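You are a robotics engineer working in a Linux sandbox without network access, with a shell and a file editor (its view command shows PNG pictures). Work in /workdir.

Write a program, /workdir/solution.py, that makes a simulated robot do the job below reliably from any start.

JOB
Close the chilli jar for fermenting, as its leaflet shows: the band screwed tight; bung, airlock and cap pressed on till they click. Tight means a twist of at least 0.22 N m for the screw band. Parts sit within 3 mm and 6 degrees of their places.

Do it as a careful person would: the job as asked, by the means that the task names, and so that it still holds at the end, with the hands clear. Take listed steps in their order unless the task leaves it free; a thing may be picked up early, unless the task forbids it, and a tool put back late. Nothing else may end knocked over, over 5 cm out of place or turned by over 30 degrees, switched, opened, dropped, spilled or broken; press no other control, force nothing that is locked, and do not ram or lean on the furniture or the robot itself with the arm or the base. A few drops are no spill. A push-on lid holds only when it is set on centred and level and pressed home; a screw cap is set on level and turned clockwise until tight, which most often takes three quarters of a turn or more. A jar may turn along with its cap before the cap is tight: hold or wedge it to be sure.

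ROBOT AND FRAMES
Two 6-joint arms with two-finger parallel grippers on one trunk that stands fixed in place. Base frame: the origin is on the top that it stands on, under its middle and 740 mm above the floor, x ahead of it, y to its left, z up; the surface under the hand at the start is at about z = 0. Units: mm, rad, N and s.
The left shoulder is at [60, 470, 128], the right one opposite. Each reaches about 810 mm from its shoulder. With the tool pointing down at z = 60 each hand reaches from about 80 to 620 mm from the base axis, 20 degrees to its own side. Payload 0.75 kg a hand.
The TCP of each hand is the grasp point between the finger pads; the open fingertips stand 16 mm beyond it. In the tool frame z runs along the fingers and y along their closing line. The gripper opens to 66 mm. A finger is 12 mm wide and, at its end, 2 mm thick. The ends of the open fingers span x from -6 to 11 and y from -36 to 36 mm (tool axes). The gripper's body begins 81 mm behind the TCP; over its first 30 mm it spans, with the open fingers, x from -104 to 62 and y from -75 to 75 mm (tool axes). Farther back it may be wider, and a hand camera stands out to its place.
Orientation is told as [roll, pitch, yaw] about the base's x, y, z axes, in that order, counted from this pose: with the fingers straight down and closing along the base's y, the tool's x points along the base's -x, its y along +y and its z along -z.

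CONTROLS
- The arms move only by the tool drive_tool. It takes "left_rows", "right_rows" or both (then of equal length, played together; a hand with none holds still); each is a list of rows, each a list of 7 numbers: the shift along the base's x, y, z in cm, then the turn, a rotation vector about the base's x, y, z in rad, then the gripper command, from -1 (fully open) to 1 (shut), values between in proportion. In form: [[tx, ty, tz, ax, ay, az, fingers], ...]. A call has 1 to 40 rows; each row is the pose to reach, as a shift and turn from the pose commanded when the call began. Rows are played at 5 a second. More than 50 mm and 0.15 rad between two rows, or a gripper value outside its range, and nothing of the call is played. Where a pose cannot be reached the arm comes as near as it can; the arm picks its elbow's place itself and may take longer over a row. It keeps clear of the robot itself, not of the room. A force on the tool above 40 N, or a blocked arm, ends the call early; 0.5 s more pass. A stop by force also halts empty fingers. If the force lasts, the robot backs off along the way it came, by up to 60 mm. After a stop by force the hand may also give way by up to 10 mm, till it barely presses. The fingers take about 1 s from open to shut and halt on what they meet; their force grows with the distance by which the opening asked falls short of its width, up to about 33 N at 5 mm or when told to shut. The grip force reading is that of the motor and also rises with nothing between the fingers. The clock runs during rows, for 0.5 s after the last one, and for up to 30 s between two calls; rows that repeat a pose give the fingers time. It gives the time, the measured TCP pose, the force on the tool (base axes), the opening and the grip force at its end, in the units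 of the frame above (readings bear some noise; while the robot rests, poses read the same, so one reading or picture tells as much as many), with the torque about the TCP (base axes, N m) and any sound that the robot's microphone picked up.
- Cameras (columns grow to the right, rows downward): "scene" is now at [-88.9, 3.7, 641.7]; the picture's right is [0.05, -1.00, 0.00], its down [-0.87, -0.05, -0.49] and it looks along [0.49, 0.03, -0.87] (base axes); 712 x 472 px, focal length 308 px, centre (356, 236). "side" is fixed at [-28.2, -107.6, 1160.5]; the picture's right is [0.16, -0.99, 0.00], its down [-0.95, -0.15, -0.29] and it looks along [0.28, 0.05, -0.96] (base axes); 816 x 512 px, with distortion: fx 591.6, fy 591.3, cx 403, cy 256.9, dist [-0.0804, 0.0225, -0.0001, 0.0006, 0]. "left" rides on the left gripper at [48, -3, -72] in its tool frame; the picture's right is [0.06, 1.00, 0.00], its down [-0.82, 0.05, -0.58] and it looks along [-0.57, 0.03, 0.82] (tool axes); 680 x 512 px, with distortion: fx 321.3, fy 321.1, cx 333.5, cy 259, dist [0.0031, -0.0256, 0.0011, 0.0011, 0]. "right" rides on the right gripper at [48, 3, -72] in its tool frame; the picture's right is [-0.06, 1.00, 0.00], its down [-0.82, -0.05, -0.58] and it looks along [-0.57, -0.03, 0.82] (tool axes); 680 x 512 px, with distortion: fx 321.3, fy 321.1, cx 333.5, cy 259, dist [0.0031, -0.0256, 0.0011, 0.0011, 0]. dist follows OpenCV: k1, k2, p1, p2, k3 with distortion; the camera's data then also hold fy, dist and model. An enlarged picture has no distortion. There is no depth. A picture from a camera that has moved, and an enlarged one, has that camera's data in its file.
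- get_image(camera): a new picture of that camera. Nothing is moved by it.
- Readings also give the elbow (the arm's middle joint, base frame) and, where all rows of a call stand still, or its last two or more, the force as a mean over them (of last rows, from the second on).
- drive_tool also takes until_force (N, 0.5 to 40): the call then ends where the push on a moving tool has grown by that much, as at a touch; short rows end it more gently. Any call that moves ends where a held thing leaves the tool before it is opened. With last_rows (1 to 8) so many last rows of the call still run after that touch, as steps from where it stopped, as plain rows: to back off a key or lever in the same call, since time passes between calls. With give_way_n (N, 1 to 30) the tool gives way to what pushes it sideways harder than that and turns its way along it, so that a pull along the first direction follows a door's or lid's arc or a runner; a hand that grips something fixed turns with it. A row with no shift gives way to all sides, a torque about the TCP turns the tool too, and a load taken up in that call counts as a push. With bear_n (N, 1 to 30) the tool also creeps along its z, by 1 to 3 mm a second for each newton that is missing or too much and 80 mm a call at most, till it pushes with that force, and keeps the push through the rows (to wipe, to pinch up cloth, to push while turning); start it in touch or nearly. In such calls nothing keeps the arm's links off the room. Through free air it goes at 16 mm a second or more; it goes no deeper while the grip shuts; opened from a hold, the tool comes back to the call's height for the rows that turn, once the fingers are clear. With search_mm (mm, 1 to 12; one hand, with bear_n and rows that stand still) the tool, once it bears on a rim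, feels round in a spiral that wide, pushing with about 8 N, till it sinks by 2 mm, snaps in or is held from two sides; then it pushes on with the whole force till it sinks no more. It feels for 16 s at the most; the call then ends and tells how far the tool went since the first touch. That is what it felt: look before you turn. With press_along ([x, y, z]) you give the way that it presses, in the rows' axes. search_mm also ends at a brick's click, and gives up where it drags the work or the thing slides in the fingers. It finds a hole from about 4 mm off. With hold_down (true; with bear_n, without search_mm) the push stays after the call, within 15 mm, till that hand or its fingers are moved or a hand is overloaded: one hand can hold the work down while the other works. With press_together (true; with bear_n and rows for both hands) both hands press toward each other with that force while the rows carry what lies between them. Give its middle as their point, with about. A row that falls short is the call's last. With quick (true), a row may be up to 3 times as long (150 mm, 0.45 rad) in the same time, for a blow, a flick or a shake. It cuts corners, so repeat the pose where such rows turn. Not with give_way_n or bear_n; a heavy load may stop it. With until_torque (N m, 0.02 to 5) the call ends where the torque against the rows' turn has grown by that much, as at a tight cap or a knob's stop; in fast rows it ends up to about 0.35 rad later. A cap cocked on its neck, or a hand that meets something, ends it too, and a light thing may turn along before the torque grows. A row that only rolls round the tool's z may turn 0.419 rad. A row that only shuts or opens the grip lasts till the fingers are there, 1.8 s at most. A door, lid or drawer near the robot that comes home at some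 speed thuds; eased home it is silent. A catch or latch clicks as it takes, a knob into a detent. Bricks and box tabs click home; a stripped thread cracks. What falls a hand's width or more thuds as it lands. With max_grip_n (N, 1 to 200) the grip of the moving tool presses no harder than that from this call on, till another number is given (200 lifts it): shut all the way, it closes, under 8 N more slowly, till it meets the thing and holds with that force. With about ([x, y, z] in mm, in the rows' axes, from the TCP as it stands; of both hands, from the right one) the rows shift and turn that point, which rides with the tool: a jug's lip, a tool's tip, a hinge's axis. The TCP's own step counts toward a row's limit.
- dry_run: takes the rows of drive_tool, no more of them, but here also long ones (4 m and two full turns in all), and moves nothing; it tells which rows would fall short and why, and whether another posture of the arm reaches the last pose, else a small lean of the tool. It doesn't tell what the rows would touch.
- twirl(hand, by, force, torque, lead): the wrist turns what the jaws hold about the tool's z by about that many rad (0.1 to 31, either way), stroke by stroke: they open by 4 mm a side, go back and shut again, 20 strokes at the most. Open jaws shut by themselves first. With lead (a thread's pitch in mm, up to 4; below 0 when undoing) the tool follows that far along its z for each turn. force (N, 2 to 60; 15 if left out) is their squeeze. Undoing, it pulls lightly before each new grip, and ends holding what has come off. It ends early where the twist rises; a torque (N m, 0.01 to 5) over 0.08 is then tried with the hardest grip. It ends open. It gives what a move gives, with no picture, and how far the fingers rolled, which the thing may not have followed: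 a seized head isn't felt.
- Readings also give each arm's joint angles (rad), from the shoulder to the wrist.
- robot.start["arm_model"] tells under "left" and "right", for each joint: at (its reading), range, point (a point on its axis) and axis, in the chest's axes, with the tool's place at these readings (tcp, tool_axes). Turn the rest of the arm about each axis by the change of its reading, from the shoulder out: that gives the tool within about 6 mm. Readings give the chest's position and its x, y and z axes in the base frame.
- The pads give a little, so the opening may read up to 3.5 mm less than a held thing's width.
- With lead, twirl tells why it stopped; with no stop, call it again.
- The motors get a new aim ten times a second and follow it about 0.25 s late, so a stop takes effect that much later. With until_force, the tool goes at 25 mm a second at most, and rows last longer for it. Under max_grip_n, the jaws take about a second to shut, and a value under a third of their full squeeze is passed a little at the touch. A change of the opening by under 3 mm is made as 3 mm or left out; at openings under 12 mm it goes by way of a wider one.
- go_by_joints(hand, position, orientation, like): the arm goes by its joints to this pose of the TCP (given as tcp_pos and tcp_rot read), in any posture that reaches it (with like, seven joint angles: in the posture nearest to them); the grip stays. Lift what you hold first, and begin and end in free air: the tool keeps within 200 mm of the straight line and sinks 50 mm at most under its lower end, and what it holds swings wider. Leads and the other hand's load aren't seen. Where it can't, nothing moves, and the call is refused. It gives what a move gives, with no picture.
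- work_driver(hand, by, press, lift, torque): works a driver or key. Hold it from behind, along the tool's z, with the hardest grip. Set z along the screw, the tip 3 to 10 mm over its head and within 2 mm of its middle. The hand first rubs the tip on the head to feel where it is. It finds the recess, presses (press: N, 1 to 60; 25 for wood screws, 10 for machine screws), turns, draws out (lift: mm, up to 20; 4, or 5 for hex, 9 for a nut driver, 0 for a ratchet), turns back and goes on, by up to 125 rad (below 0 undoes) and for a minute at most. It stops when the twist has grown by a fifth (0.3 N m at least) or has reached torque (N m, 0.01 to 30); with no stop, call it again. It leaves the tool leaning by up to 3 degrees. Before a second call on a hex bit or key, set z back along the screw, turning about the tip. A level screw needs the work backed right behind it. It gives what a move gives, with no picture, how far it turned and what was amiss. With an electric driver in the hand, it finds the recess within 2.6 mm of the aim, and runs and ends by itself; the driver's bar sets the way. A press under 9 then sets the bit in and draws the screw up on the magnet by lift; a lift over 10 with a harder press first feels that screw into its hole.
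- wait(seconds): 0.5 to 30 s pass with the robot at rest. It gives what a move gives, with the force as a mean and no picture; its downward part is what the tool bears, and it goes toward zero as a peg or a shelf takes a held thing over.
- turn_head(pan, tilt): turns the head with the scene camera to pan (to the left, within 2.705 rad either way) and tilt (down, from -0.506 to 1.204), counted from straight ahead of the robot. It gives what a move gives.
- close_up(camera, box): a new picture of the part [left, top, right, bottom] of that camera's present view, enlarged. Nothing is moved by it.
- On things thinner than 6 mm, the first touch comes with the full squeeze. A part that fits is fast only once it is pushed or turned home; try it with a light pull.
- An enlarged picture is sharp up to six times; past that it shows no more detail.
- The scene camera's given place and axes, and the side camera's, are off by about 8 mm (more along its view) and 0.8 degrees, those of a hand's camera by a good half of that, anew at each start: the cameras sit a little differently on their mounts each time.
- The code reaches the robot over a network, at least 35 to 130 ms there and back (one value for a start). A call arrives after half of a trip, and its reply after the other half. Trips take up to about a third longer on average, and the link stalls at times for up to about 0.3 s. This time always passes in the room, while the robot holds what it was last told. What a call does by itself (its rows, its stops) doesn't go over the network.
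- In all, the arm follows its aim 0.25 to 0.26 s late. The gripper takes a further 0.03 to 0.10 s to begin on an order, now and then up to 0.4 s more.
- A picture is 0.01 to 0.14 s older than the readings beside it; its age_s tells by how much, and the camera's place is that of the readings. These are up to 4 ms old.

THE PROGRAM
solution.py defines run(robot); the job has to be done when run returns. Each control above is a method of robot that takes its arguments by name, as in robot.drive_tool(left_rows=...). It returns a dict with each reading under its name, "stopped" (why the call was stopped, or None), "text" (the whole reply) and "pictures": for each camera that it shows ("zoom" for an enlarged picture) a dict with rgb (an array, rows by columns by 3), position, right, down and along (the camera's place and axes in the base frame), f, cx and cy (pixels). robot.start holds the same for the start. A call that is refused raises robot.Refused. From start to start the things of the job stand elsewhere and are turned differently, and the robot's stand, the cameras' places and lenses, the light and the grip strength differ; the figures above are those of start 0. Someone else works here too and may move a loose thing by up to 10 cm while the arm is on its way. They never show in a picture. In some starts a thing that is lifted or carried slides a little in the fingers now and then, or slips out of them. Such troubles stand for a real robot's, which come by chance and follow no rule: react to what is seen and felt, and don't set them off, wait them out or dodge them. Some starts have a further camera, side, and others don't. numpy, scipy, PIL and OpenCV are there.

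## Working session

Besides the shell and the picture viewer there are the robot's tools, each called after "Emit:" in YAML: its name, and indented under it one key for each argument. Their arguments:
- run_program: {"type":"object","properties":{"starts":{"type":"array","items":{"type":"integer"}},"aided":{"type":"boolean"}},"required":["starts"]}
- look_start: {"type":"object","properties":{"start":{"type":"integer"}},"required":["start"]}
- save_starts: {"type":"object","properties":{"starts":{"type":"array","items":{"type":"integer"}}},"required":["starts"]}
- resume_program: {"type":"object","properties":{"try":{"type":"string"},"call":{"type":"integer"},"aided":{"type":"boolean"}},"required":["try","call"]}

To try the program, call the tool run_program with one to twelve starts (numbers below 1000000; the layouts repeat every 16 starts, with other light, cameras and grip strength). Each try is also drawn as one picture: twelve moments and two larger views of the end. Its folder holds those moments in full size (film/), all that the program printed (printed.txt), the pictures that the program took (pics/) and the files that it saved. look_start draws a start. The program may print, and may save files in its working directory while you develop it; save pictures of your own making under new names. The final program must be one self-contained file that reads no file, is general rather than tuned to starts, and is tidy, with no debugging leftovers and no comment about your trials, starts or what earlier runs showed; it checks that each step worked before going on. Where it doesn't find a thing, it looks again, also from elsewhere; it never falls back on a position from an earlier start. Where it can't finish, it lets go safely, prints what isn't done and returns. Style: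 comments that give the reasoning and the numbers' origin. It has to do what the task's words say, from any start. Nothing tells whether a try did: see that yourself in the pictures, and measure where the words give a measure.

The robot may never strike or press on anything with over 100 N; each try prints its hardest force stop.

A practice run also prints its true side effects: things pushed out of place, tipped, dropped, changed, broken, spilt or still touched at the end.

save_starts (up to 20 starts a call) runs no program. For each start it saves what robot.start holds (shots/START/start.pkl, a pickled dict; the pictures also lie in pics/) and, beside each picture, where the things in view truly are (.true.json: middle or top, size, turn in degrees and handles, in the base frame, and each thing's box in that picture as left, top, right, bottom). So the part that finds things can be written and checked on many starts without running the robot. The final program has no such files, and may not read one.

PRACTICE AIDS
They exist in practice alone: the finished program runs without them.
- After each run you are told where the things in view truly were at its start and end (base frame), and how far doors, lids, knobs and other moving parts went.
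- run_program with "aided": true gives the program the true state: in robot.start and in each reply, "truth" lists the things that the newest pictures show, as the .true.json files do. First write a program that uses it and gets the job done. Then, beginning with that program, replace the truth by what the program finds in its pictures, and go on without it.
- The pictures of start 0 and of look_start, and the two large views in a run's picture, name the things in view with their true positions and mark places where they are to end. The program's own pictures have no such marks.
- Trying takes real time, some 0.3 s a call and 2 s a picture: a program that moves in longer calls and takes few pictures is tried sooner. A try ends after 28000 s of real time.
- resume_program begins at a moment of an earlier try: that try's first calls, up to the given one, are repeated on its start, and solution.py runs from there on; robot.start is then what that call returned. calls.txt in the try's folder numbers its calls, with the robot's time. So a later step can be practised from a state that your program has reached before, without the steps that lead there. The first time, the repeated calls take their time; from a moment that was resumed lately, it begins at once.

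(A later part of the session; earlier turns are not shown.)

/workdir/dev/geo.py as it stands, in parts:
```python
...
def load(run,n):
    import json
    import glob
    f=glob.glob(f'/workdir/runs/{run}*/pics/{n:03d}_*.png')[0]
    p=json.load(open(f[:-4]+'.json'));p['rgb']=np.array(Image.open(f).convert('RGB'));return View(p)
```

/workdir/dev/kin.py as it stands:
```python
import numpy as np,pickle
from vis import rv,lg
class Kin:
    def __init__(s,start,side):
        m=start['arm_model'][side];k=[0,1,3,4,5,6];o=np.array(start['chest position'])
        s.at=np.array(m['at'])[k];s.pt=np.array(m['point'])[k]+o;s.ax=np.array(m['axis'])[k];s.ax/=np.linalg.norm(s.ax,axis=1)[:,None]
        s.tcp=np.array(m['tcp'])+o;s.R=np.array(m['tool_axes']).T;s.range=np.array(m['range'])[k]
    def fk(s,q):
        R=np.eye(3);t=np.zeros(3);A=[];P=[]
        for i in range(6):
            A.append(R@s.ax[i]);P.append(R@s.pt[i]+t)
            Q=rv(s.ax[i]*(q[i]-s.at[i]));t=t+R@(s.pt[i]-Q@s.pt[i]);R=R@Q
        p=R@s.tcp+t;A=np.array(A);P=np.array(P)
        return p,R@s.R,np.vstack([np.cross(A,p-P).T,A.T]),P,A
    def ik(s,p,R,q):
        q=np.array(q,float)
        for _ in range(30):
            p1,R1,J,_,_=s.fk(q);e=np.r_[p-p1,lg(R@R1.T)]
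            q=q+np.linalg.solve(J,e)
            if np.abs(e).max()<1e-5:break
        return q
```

View /workdir/start0/pics/000_scene.png

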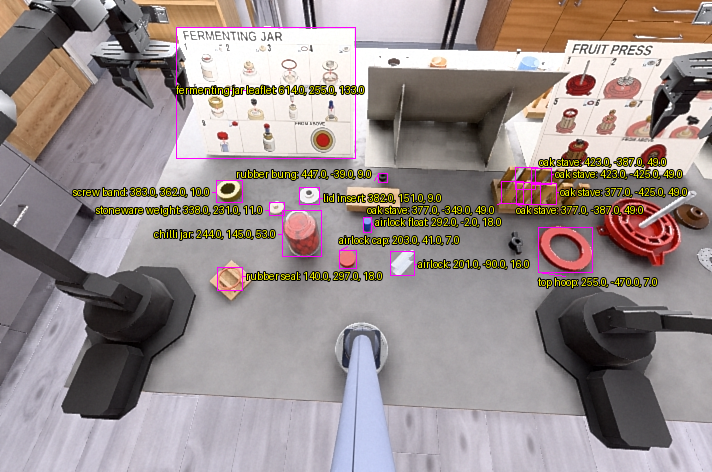

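```bash
cd /workdir; cat dev/a3.py dev/f1.py dev/geo.py dev/g1.py dev/g2.py; ls runs shots/0 shots/0/pics
```

```text
import sys
from kin import *
from vis import *
from scipy.optimize import least_squares
np.set_printoptions(precision=2,suppress=True,linewidth=200)
st=pickle.load(open('../shots/0/start.pkl','rb'));K=Kin(st,'left');k6=[0,1,3,4,5,6]
TR={'screw band':[383,362,0],'stoneware weight':[338,231,0],'airlock cap':[203,41,0],'airlock float':[292,-2,0],'lid insert':[382,151,0],'rubber seal':[140,297,16]}
names=list(TR)
def run(run,groups):
    out=pickle.load(open(f'../tmp/obs_{run}.pkl','rb'));rows=[]
    for l in out:
        q=K.ik(l['p'],l['R'],l['q'][k6]);p,R,J,P,A=K.fk(q)
        pos=np.array(l['pic']['position'])
        g=np.array([0,0,-1.])
        # gravity levers
        com=[(1,(P[1]+P[2])/2,.8),(2,(P[2]+P[3])/2,.32),(3,P[3],.41),(4,P[4]+R[:,2]*40,.12),(5,p-R[:,2]*95,.6)]
        tg=np.array([sum(m*9.81*A[j]@np.cross(c-P[j],g)/1000 for k,c,m in com if k>=j) for j in range(6)])
        for n,c,Ro,w,C in l['obs']:
            if np.linalg.norm(c-TR[n])>30:continue
            cols={}
            def rot(a,pt):return np.r_[np.cross(a,c-pt),a]
            cols['off']=[(rot(A[j],P[j]),.03) for j in range(6)]
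            cols['mt']=[(np.r_[R[:,k],0,0,0],4) for k in range(3)]+[(rot(R[:,k],pos),.01) for k in range(3)]
            cols['sag']=[(rot(A[j],P[j])*tg[j],[0,.005,.005,.02,.03,.03][j]) for j in range(1,5)]
            cols['gain']=[(rot(A[j],P[j])*q[j],.01) for j in range(6)]
            cols['harm']=[(rot(A[j],P[j])*f(q[j]),.01) for j in range(6) for f in(np.sin,np.cos)]
            cols['base']=[(np.r_[np.eye(3)[k],0,0,0],2) for k in range(3)]+[(rot(np.eye(3)[k],P[0]),.005) for k in range(2)]
            cols['len']=[(np.r_[unit(P[2]-P[1]),0,0,0],2),(np.r_[unit(P[4]-P[2]),0,0,0],2)]
            cols['twist']=[(rot(np.cross(A[j],A[j+1]) if j!=1 else unit(P[2]-P[1]),P[j+1]),.01) for j in range(5)]
            cols['foc']=[(np.r_[np.array(l['pic']['along'])*((c-pos)@l['pic']['along']),0,0,0],.01)]
            cols['obj']=[(np.r_[np.eye(3)[k]*(m==n),0,0,0],.3) for m in names for k in range(2)]+[(np.r_[(c-pos)*(m==n),0,0,0],.01) for m in names]
            cs=[x for gname in groups for x in cols[gname]]
            H=np.array([x[0] for x in cs]).T;sg=np.array([x[1] for x in cs])
            e=np.r_[TR[n]-c,np.cross(Ro[:,2],[0,0,1])]
            B=np.zeros((5,6));B[:3,:3]=np.eye(3);B[3:,3:]=Ro[:,:2].T
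            Cc=C+np.diag([.3**2]*3+[.004**2]*2);Lw=np.linalg.inv(np.linalg.cholesky(Cc))
            rows.append((Lw@B@H,Lw@B@e,B@H,B@e,l['tag'],n))
    w=np.ones(len(rows))
    for it in range(5):
        Hh=np.vstack([r[0]*k for r,k in zip(rows,w)]);e=np.concatenate([r[1]*k for r,k in zip(rows,w)])
        x=np.linalg.solve(Hh.T@Hh+np.diag(sg**-2.),Hh.T@e)
        chi=np.array([np.sum((r[1]-r[0]@x)**2) for r in rows]);w=1/np.sqrt(1+chi/15)
    res=np.array([r[3]-r[2]@x for r in rows])
    print(run,groups,'chi med',np.median(chi).round(1),'mean',np.minimum(chi,60).mean().round(1),'mad',1.48*np.median(np.abs(res),0)*[1,1,1,57,57])
    i=0
    for gname in groups:
        k=len(cols[gname]);y=x[i:i+k];s=sg[i:i+k];i+=k
        if len(groups)<6 and 'sag' in groups:print('     ',gname,np.where(s<.1,y*1000,y)[12 if gname=='obj' else 0:])
for r in('005_start0','005_start16'):
    for g in(['off','mt','obj'],['off','mt','obj','sag'],['off','mt','obj','gain'],['off','mt','obj','harm'],['off','mt','obj','sag','base','len'],['off','mt','obj','sag','twist','foc'],['off','mt','obj','sag','gain','foc'],['off','mt','obj','sag','harm','gain','twist','base','len','foc']):run(r,g)
from geo import *
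from dl import rpy2R
import glob,json
np.set_printoptions(precision=2,suppress=True,linewidth=200)
def lines(w,xa,xb,y0,t,sa,sb,si,so,sbo):
    X=[];T=[]
    for s in(-1,1):
        y=w/2+y0
        segs=[([xa,y,16],[xa-sa*45,y+si*45,-29],18),([xb,y,16],[xa,y,16],6),([xb,y+t,16],[xb+sbo*30,y+t+so*30,-14],14),([xb,y,16],[xb,y+t,16],1),([xb,y,16],[xb+sb*40,y+si*40,-24],10)]
        for a,b,n in segs:
            a=np.array(a)*[1,s,1];b=np.array(b)*[1,s,1]
            for k in range(n):X.append(a+(b-a)*(k+.5)/n);T.append(unit(b-a))
    return np.array(X),np.array(T)
par=dict(xa=-3.5,xb=7,y0=0,t=1.8,sa=.35,sb=.35,si=.085,so=.38,sbo=.35)
views=[]
def toolview(pic,p,R):
    v=View(pic);v.pos=(v.pos-p)@R;v.R=R.T@v.R;return v
for s in range(16):
    st=pickle.load(open(f'../shots/{s}/start.pkl','rb'))
    for h in('left','right'):views.append((toolview(st['pictures'][h],np.array(st[h+'_tcp_pos']),rpy2R(st[h+'_tcp_rot'])),st[h+'_grip_width'],f'{s}{h}'))
nom={h:(views[i][0].pos.copy(),views[i][0].R.copy()) for i,h in enumerate(('left','right'))}
print(np.mean([v[0].pos for v in views[::2]],0),np.std([v[0].pos for v in views[::2]],0),np.mean([v[0].pos for v in views[1::2]],0))
for s in(0,3,4):
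    fs=sorted(glob.glob(f'../runs/006_start{s}/pics/*zoom.png'))[-2:]
    for f,w in zip(fs,(65.9,33)):
        v=load(f'006_start{s}',int(f.split('/')[-1][:3]));v.pos,v.R=nom['left'][0].copy(),nom['left'][1].copy();views.append((v,w,f'{s}left'))
keys=sorted({k for _,_,k in views});M={k:np.zeros(6) for k in keys}
def W(X,m):return (X-[48,0,-72])@rv(m[3:]).T+[48,0,-72]+m[:3]
P=np.diag([3.**-2]*3+[.007**-2]*3)
for v,w,k in views[:32]:
    X,T=lines(w,**par)
    for spread,starts,sig in((10,300,3),(3,50,2)):
        Y=W(X,M[k]);uv,nr=normals(v,Y,T);J=np.stack([((v.project(W(X,M[k]+e*1e-4))-uv)*nr).sum(1)/1e-4 for e in np.eye(6)],1)
        d,ww,A=search(J,response(v,uv,nr,35),P,-M[k],spread,starts,sig,1.5);M[k]+=d
free=list(par)
for sig in(4,3,3,2,2,1.5,1,1):
    Js=[];es=[];ws=[]
    for v,w,k in views:
        X,T=lines(w,**par);m=M[k];uv,nr=normals(v,W(X,m),T);z=v.f/321
        e,ww=peaks(response(v,uv,nr,int(3*sig*z)+2),sig*z);J=np.zeros((len(X),6*len(keys)+len(free)));i=keys.index(k)
        J[:,6*i:6*i+6]=np.stack([((v.project(W(X,m+e_*1e-4))-uv)*nr).sum(1)/1e-4 for e_ in np.eye(6)],1)
        for j,nm in enumerate(free):
            q=dict(par);q[nm]+=1e-3;J[:,6*len(keys)+j]=((v.project(W(lines(w,**q)[0],m))-uv)*nr).sum(1)/1e-3
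        Js.append(J);es.append(e);ws.append(ww*4)
    J=np.vstack(Js);e=np.concatenate(es);w=np.concatenate(ws);Pd=np.r_[np.tile(np.diag(P),len(keys)),[1]*4,[400]*5];x=np.r_[np.concatenate([M[k] for k in keys]),np.zeros(len(free))]
    d=np.linalg.solve(J.T@(J*w[:,None])+np.diag(Pd),J.T@(w*e)-Pd*x)
    for i,k in enumerate(keys):M[k]+=d[6*i:6*i+6]
    for j,nm in enumerate(free):par[nm]+=d[6*len(keys)+j]
print({k:round(float(x),3) for k,x in par.items()},np.sqrt((w*e*e).sum()/w.sum()))
A=np.array([M[k] for k in keys])*[1,1,1,1e3,1e3,1e3];print(A.mean(0),A.std(0),M['0left']*[1,1,1,1e3,1e3,1e3])
mont([Image.fromarray(draw(v,v.project(W(lines(w,**par)[0],M[k])))) for v,w,k in [views[i] for i in(0,15,34,35)]],'../tmp/a.png',2,1)
import sys; sys.path.insert(0,'/workdir/dev')
from vis import *
import pickle
from PIL import Image
sys.path.insert(0,'/workdir'); from mont import mont
def fitgeo(views,c0s,a0,fn,par,free,clear=False,reach=20,sigs=(4,4,4,3,3,2,2,1.5,1.5,1.2,1.2),psig=1.0):
    par=dict(par);poses=[];p0=dict(par)
    for v,c0 in zip(views,c0s):
        c,R,w,C=fit(v,Shape(fn(**par),clear),c0,a0,reach=reach);poses.append([c,R])
    for it,sig in enumerate(sigs):
        sh=Shape(fn(**par),clear);Js=[];es=[];ws=[];n=len(views)
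        for k,(v,(c,R)) in enumerate(zip(views,poses)):
            S=sh.edges((v.pos-c)@R,.7);X,T=Shape.points(S,sh.prof);W=X@R.T+c;uv,nr=normals(v,W,T@R.T)
            e,w=peaks(response(v,uv,nr,int(3*sig)+2),sig)
            J=np.zeros((len(S),5*n+len(free)))
            dn=lambda W2:((v.project(W2)-uv)*nr).sum(1)
            for m in range(3):J[:,5*k+m]=dn(W+np.eye(3)[m]*.01)/.01
            for m in range(2):J[:,5*k+3+m]=dn(X@(rv(R[:,m]*1e-4)@R).T+c)/1e-4
            for m,nm in enumerate(free):
                q=dict(par);q[nm]+=.01;X2,_=Shape.points(S,np.array(fn(**q),float));J[:,5*n+m]=dn(X2@R.T+c)/.01
            Js.append(J);es.append(e);ws.append(w)
        J=np.vstack(Js);e=np.concatenate(es);w=np.concatenate(ws)
        P=np.diag([1e-3,1e-3,1e-3,10,10]*n+[(1e5 if it<2 else 1/psig**2)]*len(free))
        d=np.linalg.solve(J.T@(J*w[:,None])+P,J.T@(w*e))
        for k in range(n):
            c,R=poses[k];poses[k]=[c+d[5*k:5*k+3],rv(R[:,:2]@d[5*k+3:5*k+5])@R]
        for m,nm in enumerate(free):par[nm]+=d[5*n+m]
    print({k:round(float(x),2) for k,x in par.items()},'rms',np.sqrt((w*e*e).sum()/w.sum()).round(2),'w',w.mean().round(2))
    ims=[];sh=Shape(fn(**par),clear)
    for v,(c,R) in zip(views,poses):
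        print('   c',c.round(1),'axis deg',np.degrees(R[:,2]).round(1)[:2])
        S=sh.edges((v.pos-c)@R,1.5);X,T=Shape.points(S,sh.prof);ims.append(Image.fromarray(draw(v,v.project(X@R.T+c))))
    return par,poses,ims
def load(run,n):
    import json
    import glob
    f=glob.glob(f'/workdir/runs/{run}*/pics/{n:03d}_*.png')[0]
    p=json.load(open(f[:-4]+'.json'));p['rgb']=np.array(Image.open(f).convert('RGB'));return View(p)
from geo import *
V=lambda *n:[load('004',k) for k in n]
Z=[0,0,1];ims=[]
def band(R,h,c,ri,t,rw):return [(rw,0),(R,0),(R,h-c),(R-c,h),(ri,h),(ri,h-t),(rw,h-t)]
ims+=fitgeo(V(8,14),[[383,362,0]]*2,Z,band,dict(R=30,h=20,c=1,ri=19.5,t=3,rw=27),'h c ri t rw'.split())[2]
def weight(R,h1,c,cb,rk,h,ck):return [(0,0),(R-cb,0),(R,cb),(R,h1-c),(R-c,h1),(rk,h1),(rk,h-ck),(rk-ck,h),(0,h)]
ims+=fitgeo(V(20,26),[[338,231,0]]*2,Z,weight,dict(R=18.5,h1=9,c=1.5,cb=1,rk=6.5,h=22,ck=1.2),'h1 c cb rk h ck'.split())[2]
def cap(R,h,c):return [(0,0),(R,0),(R,h-c),(R-c,h),(0,h)]
ims+=fitgeo(V(82),[[203,41,0]],Z,cap,dict(R=19.5,h=13,c=1),'h c'.split())[2]
ims+=fitgeo(V(88),[[292,-2,0]],Z,cap,dict(R=10,h=36,c=1),'h c'.split())[2]
def bung(R,h,c,rs,hs,cs,rh,ch):return [(rh,0),(rs-cs,0),(rs,cs),(rs,hs),(R,hs),(R,h-c),(R-c,h),(rh+ch,h),(rh,h-ch)]
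ims+=fitgeo(V(94,100),[[447,-39,0]]*2,Z,bung,dict(R=11.5,h=18,c=1,rs=7.8,hs=8,cs=1,rh=4.7,ch=1),'h c rs hs cs rh ch'.split())[2]
def seal(R,h,c,ri,ci):return [(ri+ci,0),(R-c,0),(R,c),(R,h-c),(R-c,h),(ri+ci,h),(ri,h-ci),(ri,ci)]
ims+=fitgeo(V(44),[[140,297,16]],Z,seal,dict(R=26,h=4,c=.6,ri=22,ci=.6),'c ri ci'.split())[2]
def ins(R,rs,hs,hd,rb,h,rh,c,ch):return [(rh,0),(rs-1,0),(rs,1),(rs,hs),(R,hs),(R,hd),(rb,hd),(rb,h-c),(rb-c,h),(rh+ch,h),(rh,h-ch)]
ims+=fitgeo(V(50,88),[[308,101,0]]*2,Z,ins,dict(R=26,rs=18.5,hs=5,hd=8,rb=12.5,h=17,rh=8,c=.6,ch=.8),'rs hs hd rb h rh c ch'.split())[2]
def air(R,ri,hs,h,c,rs,cs,hb):return [(0,0),(rs-cs,0),(rs,cs),(rs,hs),(R-c,hs),(R,hs+c),(R,h),(ri,h),(ri,hb),(0,hb)]
ax=np.array([np.cos(np.radians(-40)),np.sin(np.radians(-40)),0])*-1
ims+=fitgeo(V(70,76),[np.array([201,-90,16])-33*ax]*2,ax,air,dict(R=16,ri=13.5,hs=16,h=66,c=1,rs=4.7,cs=1.2,hb=20),'ri hs h c rs cs hb'.split(),clear=True)[2]
mont(ims,'/workdir/tmp/a.png',4,.6)
from geo import *
V=lambda *n:[load('004',k) for k in n]
Z=[0,0,1];ims=[]
def jar(R,z1,r2,z2,rn,z3,z4,rl,c,ri,zf,rf,cf):return [(0,3),(R,3),(R,z1),(r2,z2),(rn,z3),(rn,z4),(rl,z4),(rl,106.5-c),(rl-c,106.5),(ri,106.5),(ri,93),(0,93),(0,zf),(rf-cf,zf),(rf,zf-cf),(rf,6),(0,6)]
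p=dict(R=38,z1=76,r2=35,z2=83,rn=26,z3=90,z4=104,rl=22.3,c=.7,ri=20,zf=76,rf=34.7,cf=1.7)
par,poses,ims=fitgeo(V(50,55,61),[[247,138,0]]*3,Z,jar,p,[k for k in p if k!='R'],clear=True,sigs=(5,5,4,4,3,3,3,2,2,1.5,1.5,1.2,1.2))
mont(ims,'/workdir/tmp/a.png',2,1.2)
runs:
002_start0
003_start0
004_start0
005_start0
005_start16
006_start0
006_start3
006_start4
007_start0
007_start16

shots/0:
pics
start.pkl

shots/0/pics:
000_left.json
000_left.png
000_left.true.json
000_right.json
000_right.png
000_right.true.json
000_scene.json
000_scene.png
000_scene.true.json
000_side.json
000_side.png
000_side.true.json
```

```bash
cd /workdir; python3 - <<'E'
import json,glob,pickle
f=glob.glob('shots/0/**/*scene.true.json',recursive=True)[0]
t=json.load(open(f))
print(type(t))
for x in (t if isinstance(t,list) else t.get('things',t)):
    if any(k in x['name'] for k in('jar','airlock','seal','bung','band','insert','weight')):print(x)
s=pickle.load(open('shots/0/start.pkl','rb'))
print(s.keys())
print(s['arm_model']['left'])
E
```

```text
<class 'dict'>
{'name': 'chilli jar', 'centre': [244.0, 145.0, 53.0], 'size': [76.0, 76.0, 106.0], 'yaw': 110.0, 'tilt': 0, 'foot_top_z': [0.0, 107.0], 'box': [282, 210, 321, 256]}
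{'name': 'stoneware weight', 'centre': [338.0, 231.0, 11.0], 'size': [37.0, 37.0, 22.0], 'yaw': -140.0, 'tilt': 0, 'foot_top_z': [0.0, 22.0], 'box': [269, 202, 284, 215]}
{'name': 'rubber seal', 'centre': [140.0, 297.0, 18.0], 'size': [52.0, 52.0, 4.0], 'yaw': 55.0, 'tilt': 0, 'foot_top_z': [16.0, 20.0], 'box': [217, 267, 242, 290]}
{'name': 'lid insert', 'centre': [382.0, 151.0, 9.0], 'size': [52.0, 52.0, 17.0], 'yaw': -54.0, 'tilt': 0, 'foot_top_z': [0.0, 17.0], 'box': [299, 187, 319, 204]}
{'name': 'airlock float', 'centre': [292.0, -2.0, 18.0], 'size': [20.0, 20.0, 36.0], 'yaw': -159.0, 'tilt': 0, 'foot_top_z': [0.0, 36.0], 'box': [363, 217, 371, 232]}
{'name': 'screw band', 'centre': [383.0, 362.0, 10.0], 'size': [60.0, 60.0, 20.0], 'yaw': -52.0, 'tilt': 0, 'foot_top_z': [0.0, 20.0], 'box': [216, 180, 242, 202]}
{'name': 'rubber bung', 'centre': [447.0, -39.0, 9.0], 'size': [23.0, 23.0, 18.0], 'yaw': 165.0, 'tilt': 0, 'foot_top_z': [0.0, 18.0], 'box': [378, 173, 387, 182]}
{'name': 'airlock', 'centre': [201.0, -90.0, 16.0], 'size': [32.0, 32.0, 66.0], 'yaw': -40.0, 'tilt': 90, 'foot_top_z': [0.0, 32.0], 'box': [390, 251, 414, 275]}
{'name': 'airlock cap', 'centre': [203.0, 41.0, 7.0], 'size': [39.0, 39.0, 13.0], 'yaw': -119.0, 'tilt': 0, 'foot_top_z': [0.0, 13.0], 'box': [339, 250, 356, 268]}
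{'name': 'fermenting jar leaflet', 'centre': [614.0, 255.0, 133.0], 'size': [420.0, 193.0, 265.0], 'yaw': -89.0, 'tilt': 0, 'foot_top_z': [0.0, 265.0], 'box': [176, 27, 355, 158]}
dict_keys(['stopped', 'text', 'time', 'left_tcp_pos', 'left_tcp_rot', 'left_wrist_force', 'left_torque', 'left_grip_width', 'left_grasp_force', 'left_joint angles', 'left_elbow', 'right_tcp_pos', 'right_tcp_rot', 'right_wrist_force', 'right_torque', 'right_grip_width', 'right_grasp_force', 'right_joint angles', 'right_elbow', 'chest position', 'chest axes', 'head pan, tilt', 'pictures', 'arm_model'])
{'at': [0.13945, 0.05917, 0.0, 1.43606, 0.00122, 1.66784, 0.13928], 'range': [[-3.05433, 3.05433], [-1.81514, 1.22173], [0.0, 0.0], [0.03491, 3.10669], [-3.05433, 3.05433], [-1.8326, 2.19911], [-3.05433, 3.05433]], 'point': [[60.0, 470.0, -48.0], [60.0, 470.0, 0.0], [60.0, 470.0, 0.0], [136.4, 459.3, 296.0], [333.9, 431.5, 311.1], [432.7, 417.7, 318.6], [430.4, 417.9, 213.9]], 'axis': [[0.0, 0.0, -1.0], [0.1391, 0.9903, 0.0], [0.0, 0.0, 0.0], [0.1391, 0.9903, 0.0], [-0.9875, 0.1387, -0.0755], [0.1391, 0.9903, -0.0013], [0.0215, -0.0017, 0.9998]], 'slides': [False, False, False, False, False, False, False], 'tcp': [428.5, 418.0, 118.9], 'tool_axes': [[-0.9998, -0.0004, 0.0207], [-0.0004, 1.0, 0.0017], [-0.0207, 0.0017, -0.9998]]}
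```

```bash
cd /workdir; cat mont.py; for r in 002_start0 003_start0; do ls runs/$r/pics | grep png | tr '\n' ' '; echo; done; ls tmp pics
```

```text
import sys
from PIL import Image
def mont(files,out,cols=2,scale=1.0):
    ims=[Image.open(f).convert('RGB') if isinstance(f,str) else f for f in files]
    ims=[i.resize((int(i.width*scale),int(i.height*scale)),Image.LANCZOS) for i in ims]
    w=max(i.width for i in ims);h=max(i.height for i in ims)
    rows=(len(ims)+cols-1)//cols
    M=Image.new('RGB',(w*cols,h*rows))
    for k,i in enumerate(ims): M.paste(i,((k%cols)*w,(k//cols)*h))
    M.save(out)
if __name__=='__main__':
    mont(sys.argv[4:],sys.argv[1],int(sys.argv[2]),float(sys.argv[3]))
000_left.png 000_right.png 000_scene.png 000_side.png 001_zoom.png 002_zoom.png 003_zoom.png 004_zoom.png 005_zoom.png 006_zoom.png 007_zoom.png 008_zoom.png 009_zoom.png 
000_left.png 000_right.png 000_scene.png 000_side.png 002_left.png 004_left.png 005_scene.png 010_left.png 013_left.png 016_left.png 017_scene.png 
pics:

tmp:
a.png
b.png
c.png
o.txt
o0.txt
o16.txt
obs_005_start0.pkl
obs_005_start16.pkl
```

```bash
cd /workdir; python3 mont.py tmp/a.png 3 0.7 runs/002_start0/pics/00[1-9]_zoom.png; python3 -c "
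from PIL import Image;print(Image.open('tmp/a.png').size)"
```

```text
(1494, 990)
```

View /workdir/tmp/a.png

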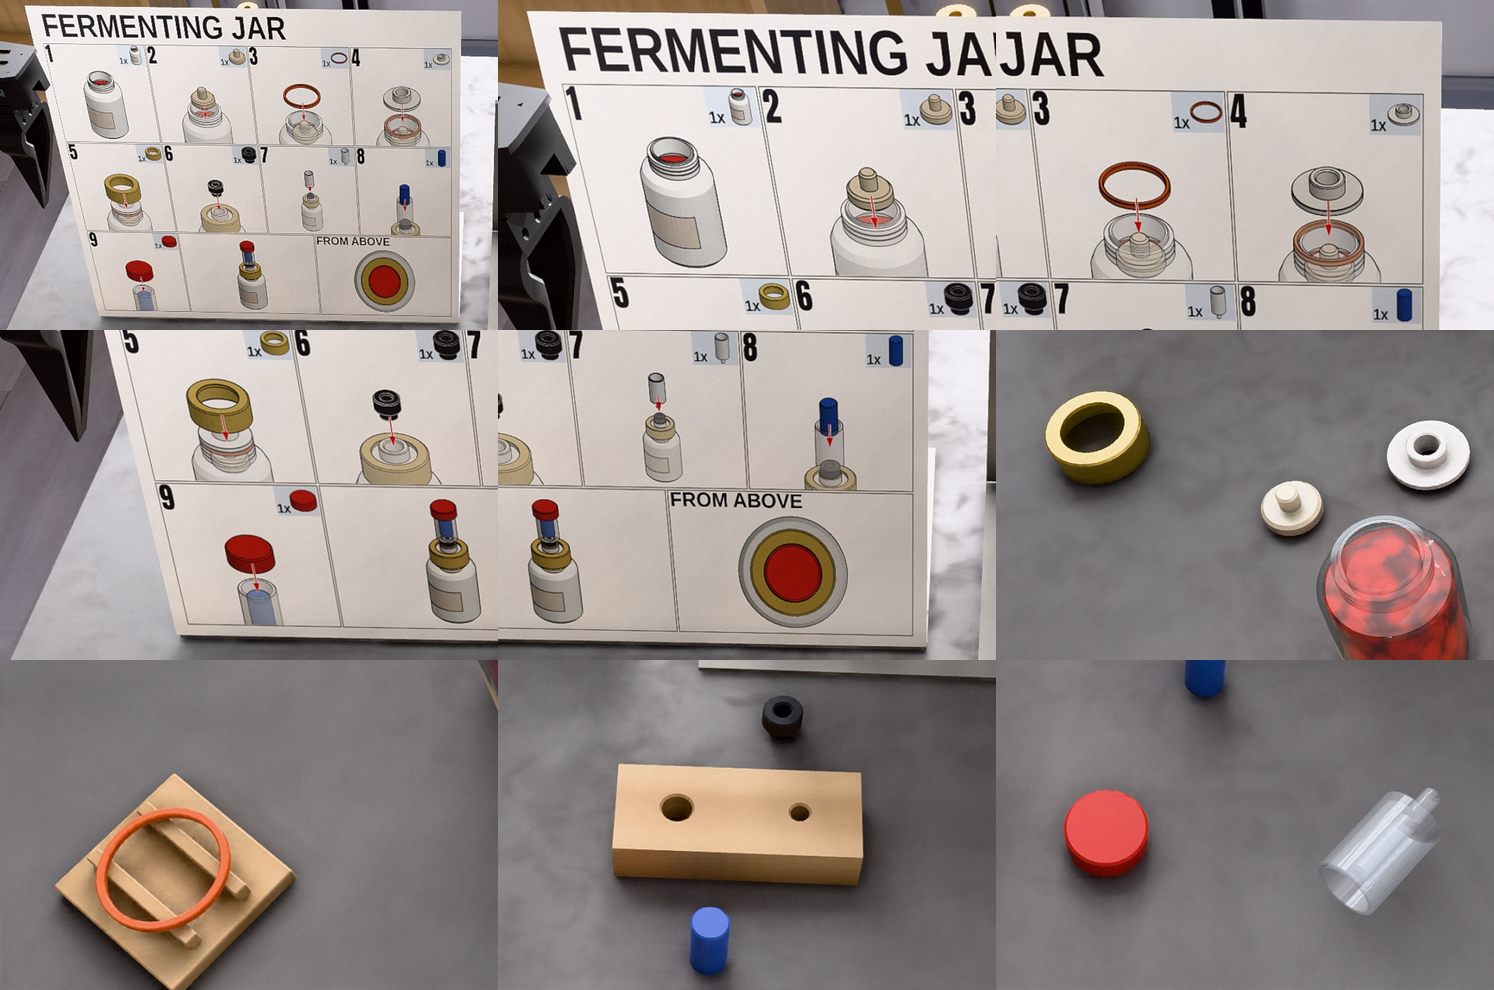

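```bash
cd /workdir/dev; python3 a3.py | head -22; python3 - <<'E'
import pickle,numpy as np,json,glob
np.set_printoptions(precision=4,suppress=True,linewidth=200)
for s in (0,5,7,11):
    st=pickle.load(open(f'../shots/{s}/start.pkl','rb'))
    for h in('left','right'):
        m=st['arm_model'][h];P=np.array(m['point']);at=np.array(m['at']);t=np.array(m['tcp'])
        u=P[3]-P[1]
        print(s,h,st['chest position'],P[1],round(np.linalg.norm(u),2),round(np.arctan2(np.hypot(*u[:2]),u[2])-at[1],4),round(np.linalg.norm(P[5]-P[3]),2),round(np.linalg.norm(t-P[5]),2))
p=st['pictures']['left'];print({k:v for k,v in p.items() if k!='rgb'})
print(st['left_tcp_pos'],st['left_tcp_rot'])
for s in range(16):
    st=pickle.load(open(f'../shots/{s}/start.pkl','rb'));print(s,st['pictures']['scene']['rgb'].shape,round(st['pictures']['scene']['f']),np.array(st['pictures']['scene']['position']).round(),st['pictures']['left']['rgb'].shape,round(st['pictures']['left']['f']),st['left_tcp_pos'],st['right_tcp_pos'],st['head pan, tilt'])
E
```

```text
005_start0 ['off', 'mt', 'obj'] chi med 1.5 mean 2.9 mad [0.29 0.27 0.51 0.38 0.36]
005_start0 ['off', 'mt', 'obj', 'sag'] chi med 1.1 mean 2.3 mad [0.25 0.28 0.5  0.37 0.29]
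      off [-16.34   8.49   3.59  22.46  25.64 -33.84]
      mt [-0.44  2.52 -0.12  2.22 -0.43  1.35]
      obj [-11.46   5.02  10.21   1.99  -2.45   7.07]
      sag [-1.25 -3.74 -5.15  5.72]
005_start0 ['off', 'mt', 'obj', 'gain'] chi med 0.9 mean 1.8 mad [0.2  0.28 0.43 0.46 0.32]
005_start0 ['off', 'mt', 'obj', 'harm'] chi med 0.8 mean 1.5 mad [0.16 0.3  0.41 0.47 0.28]
005_start0 ['off', 'mt', 'obj', 'sag', 'base', 'len'] chi med 0.7 mean 1.0 mad [0.2  0.29 0.4  0.55 0.33]
005_start0 ['off', 'mt', 'obj', 'sag', 'twist', 'foc'] chi med 0.9 mean 1.7 mad [0.22 0.32 0.45 0.5  0.34]
005_start0 ['off', 'mt', 'obj', 'sag', 'gain', 'foc'] chi med 0.9 mean 1.7 mad [0.19 0.29 0.43 0.45 0.28]
005_start0 ['off', 'mt', 'obj', 'sag', 'harm', 'gain', 'twist', 'base', 'len', 'foc'] chi med 0.6 mean 0.9 mad [0.16 0.28 0.37 0.5  0.29]
005_start16 ['off', 'mt', 'obj'] chi med 1.1 mean 2.8 mad [0.32 0.31 0.48 0.34 0.23]
005_start16 ['off', 'mt', 'obj', 'sag'] chi med 0.9 mean 2.3 mad [0.28 0.31 0.39 0.34 0.21]
      off [-16.02   6.44   3.23  22.82  25.12 -27.81]
      mt [-1.73 -0.53  3.49 -8.04 -3.82  3.72]
      obj [-12.64   3.29   7.25  -3.88  -3.29 -12.33]
      sag [-1.15 -2.57 -3.66  5.01]
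005_start16 ['off', 'mt', 'obj', 'gain'] chi med 0.9 mean 2.0 mad [0.27 0.31 0.39 0.37 0.22]
005_start16 ['off', 'mt', 'obj', 'harm'] chi med 0.8 mean 1.5 mad [0.22 0.32 0.4  0.4  0.22]
005_start16 ['off', 'mt', 'obj', 'sag', 'base', 'len'] chi med 0.7 mean 1.2 mad [0.24 0.35 0.34 0.54 0.28]
005_start16 ['off', 'mt', 'obj', 'sag', 'twist', 'foc'] chi med 0.8 mean 1.7 mad [0.18 0.32 0.4  0.45 0.26]
0 left [-0.1, 0.0, 128.0] [ 60. 470.   0.] 305.89 0.1958 300.06 199.74
0 right [-0.1, 0.0, 128.0] [  60. -470.    0.] 305.93 0.468 299.99 199.73
5 left [-0.1, -0.0, 128.0] [ 60. 470.   0.] 305.85 0.196 299.98 199.73
5 right [-0.1, -0.0, 128.0] [  60. -470.    0.] 305.93 0.468 299.98 199.73
7 left [0.0, 0.1, 127.8] [ 60. 470.   0.] 305.91 0.1959 300.0 199.74
7 right [0.0, 0.1, 127.8] [  60. -470.    0.] 305.89 0.1957 300.05 199.75
11 left [0.0, -0.1, 127.9] [ 60. 470.   0.] 305.94 0.196 299.97 199.74
11 right [0.0, -0.1, 127.9] [  60. -470.    0.] 305.84 0.4689 300.05 199.73
{'position': array([328.4, 399.6, 320.9]), 'right': array([-0.0607,  0.9982,  0.0064]), 'down': array([0.8281, 0.0467, 0.5587]), 'along': array([ 0.5573,  0.0393, -0.8294]), 'f': 321.3, 'cx': 333.5, 'cy': 259.0, 'fy': 321.1, 'dist': array([ 0.0031, -0.0256,  0.0011,  0.0011,  0.    ]), 'model': 'radial', 'age_s': 0.028}
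[374.5, 402.2, 247.4] [0.003, 0.019, 0.0]
0 (472, 712, 3) 308 [-89.   4. 642.] (512, 680, 3) 321 [428.5, 418.1, 246.8] [300.2, -471.0, 323.8] [0.052, 1.058]
1 (472, 712, 3) 336 [-101.   28.  636.] (512, 680, 3) 321 [281.8, 359.0, 277.7] [300.5, -470.2, 324.2] [0.435, 1.133]
2 (472, 712, 3) 366 [-82.  17. 651.] (512, 680, 3) 321 [315.8, 275.2, 300.6] [286.1, -28.9, 244.6] [0.22, 0.935]
3 (472, 712, 3) 336 [-84.  13. 647.] (512, 680, 3) 321 [305.9, 423.2, 319.8] [300.3, -469.8, 324.0] [0.173, 0.981]
4 (472, 712, 3) 357 [-97.   6. 635.] (512, 680, 3) 321 [319.1, 466.9, 285.0] [300.4, -469.9, 324.3] [0.099, 1.154]
5 (472, 712, 3) 311 [-101.    9.  632.] (512, 680, 3) 321 [378.8, 460.4, 274.8] [300.5, -470.1, 324.3] [0.147, 1.201]
6 (472, 712, 3) 284 [-106.   26.  632.] (512, 680, 3) 321 [353.5, 420.5, 284.2] [300.2, -470.8, 323.9] [0.447, 1.201]
7 (472, 712, 3) 290 [-102.   36.  639.] (512, 680, 3) 321 [306.7, 285.7, 322.8] [285.0, -36.2, 245.3] [0.55, 1.094]
8 (472, 712, 3) 352 [-94.   3. 637.] (512, 680, 3) 321 [318.2, 154.3, 273.5] [340.7, -88.5, 245.9] [0.044, 1.122]
9 (472, 712, 3) 300 [-92.  -2. 638.] (512, 680, 3) 321 [345.3, 235.4, 247.2] [285.2, -37.5, 267.1] [-0.033, 1.105]
10 (472, 712, 3) 282 [-98.   9. 635.] (512, 680, 3) 321 [292.1, 300.2, 295.6] [287.1, -13.9, 245.4] [0.143, 1.161]
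11 (472, 712, 3) 322 [-91.   5. 640.] (512, 680, 3) 321 [374.5, 402.2, 247.4] [300.2, -469.7, 324.0] [0.07, 1.077]
12 (472, 712, 3) 268 [-82.   8. 649.] (512, 680, 3) 321 [322.9, 437.1, 248.0] [300.4, -470.3, 323.9] [0.106, 0.958]
13 (472, 712, 3) 364 [-101.    9.  632.] (512, 680, 3) 321 [324.5, 456.6, 311.4] [300.3, -470.7, 324.3] [0.154, 1.201]
14 (472, 712, 3) 308 [-93.  15. 639.] (512, 680, 3) 321 [332.3, 362.5, 326.2] [300.2, -470.5, 324.5] [0.225, 1.093]
15 (472, 712, 3) 350 [-88.  35. 652.] (512, 680, 3) 321 [312.8, 278.2, 309.2] [300.3, -470.1, 324.2] [0.447, 0.93]
```

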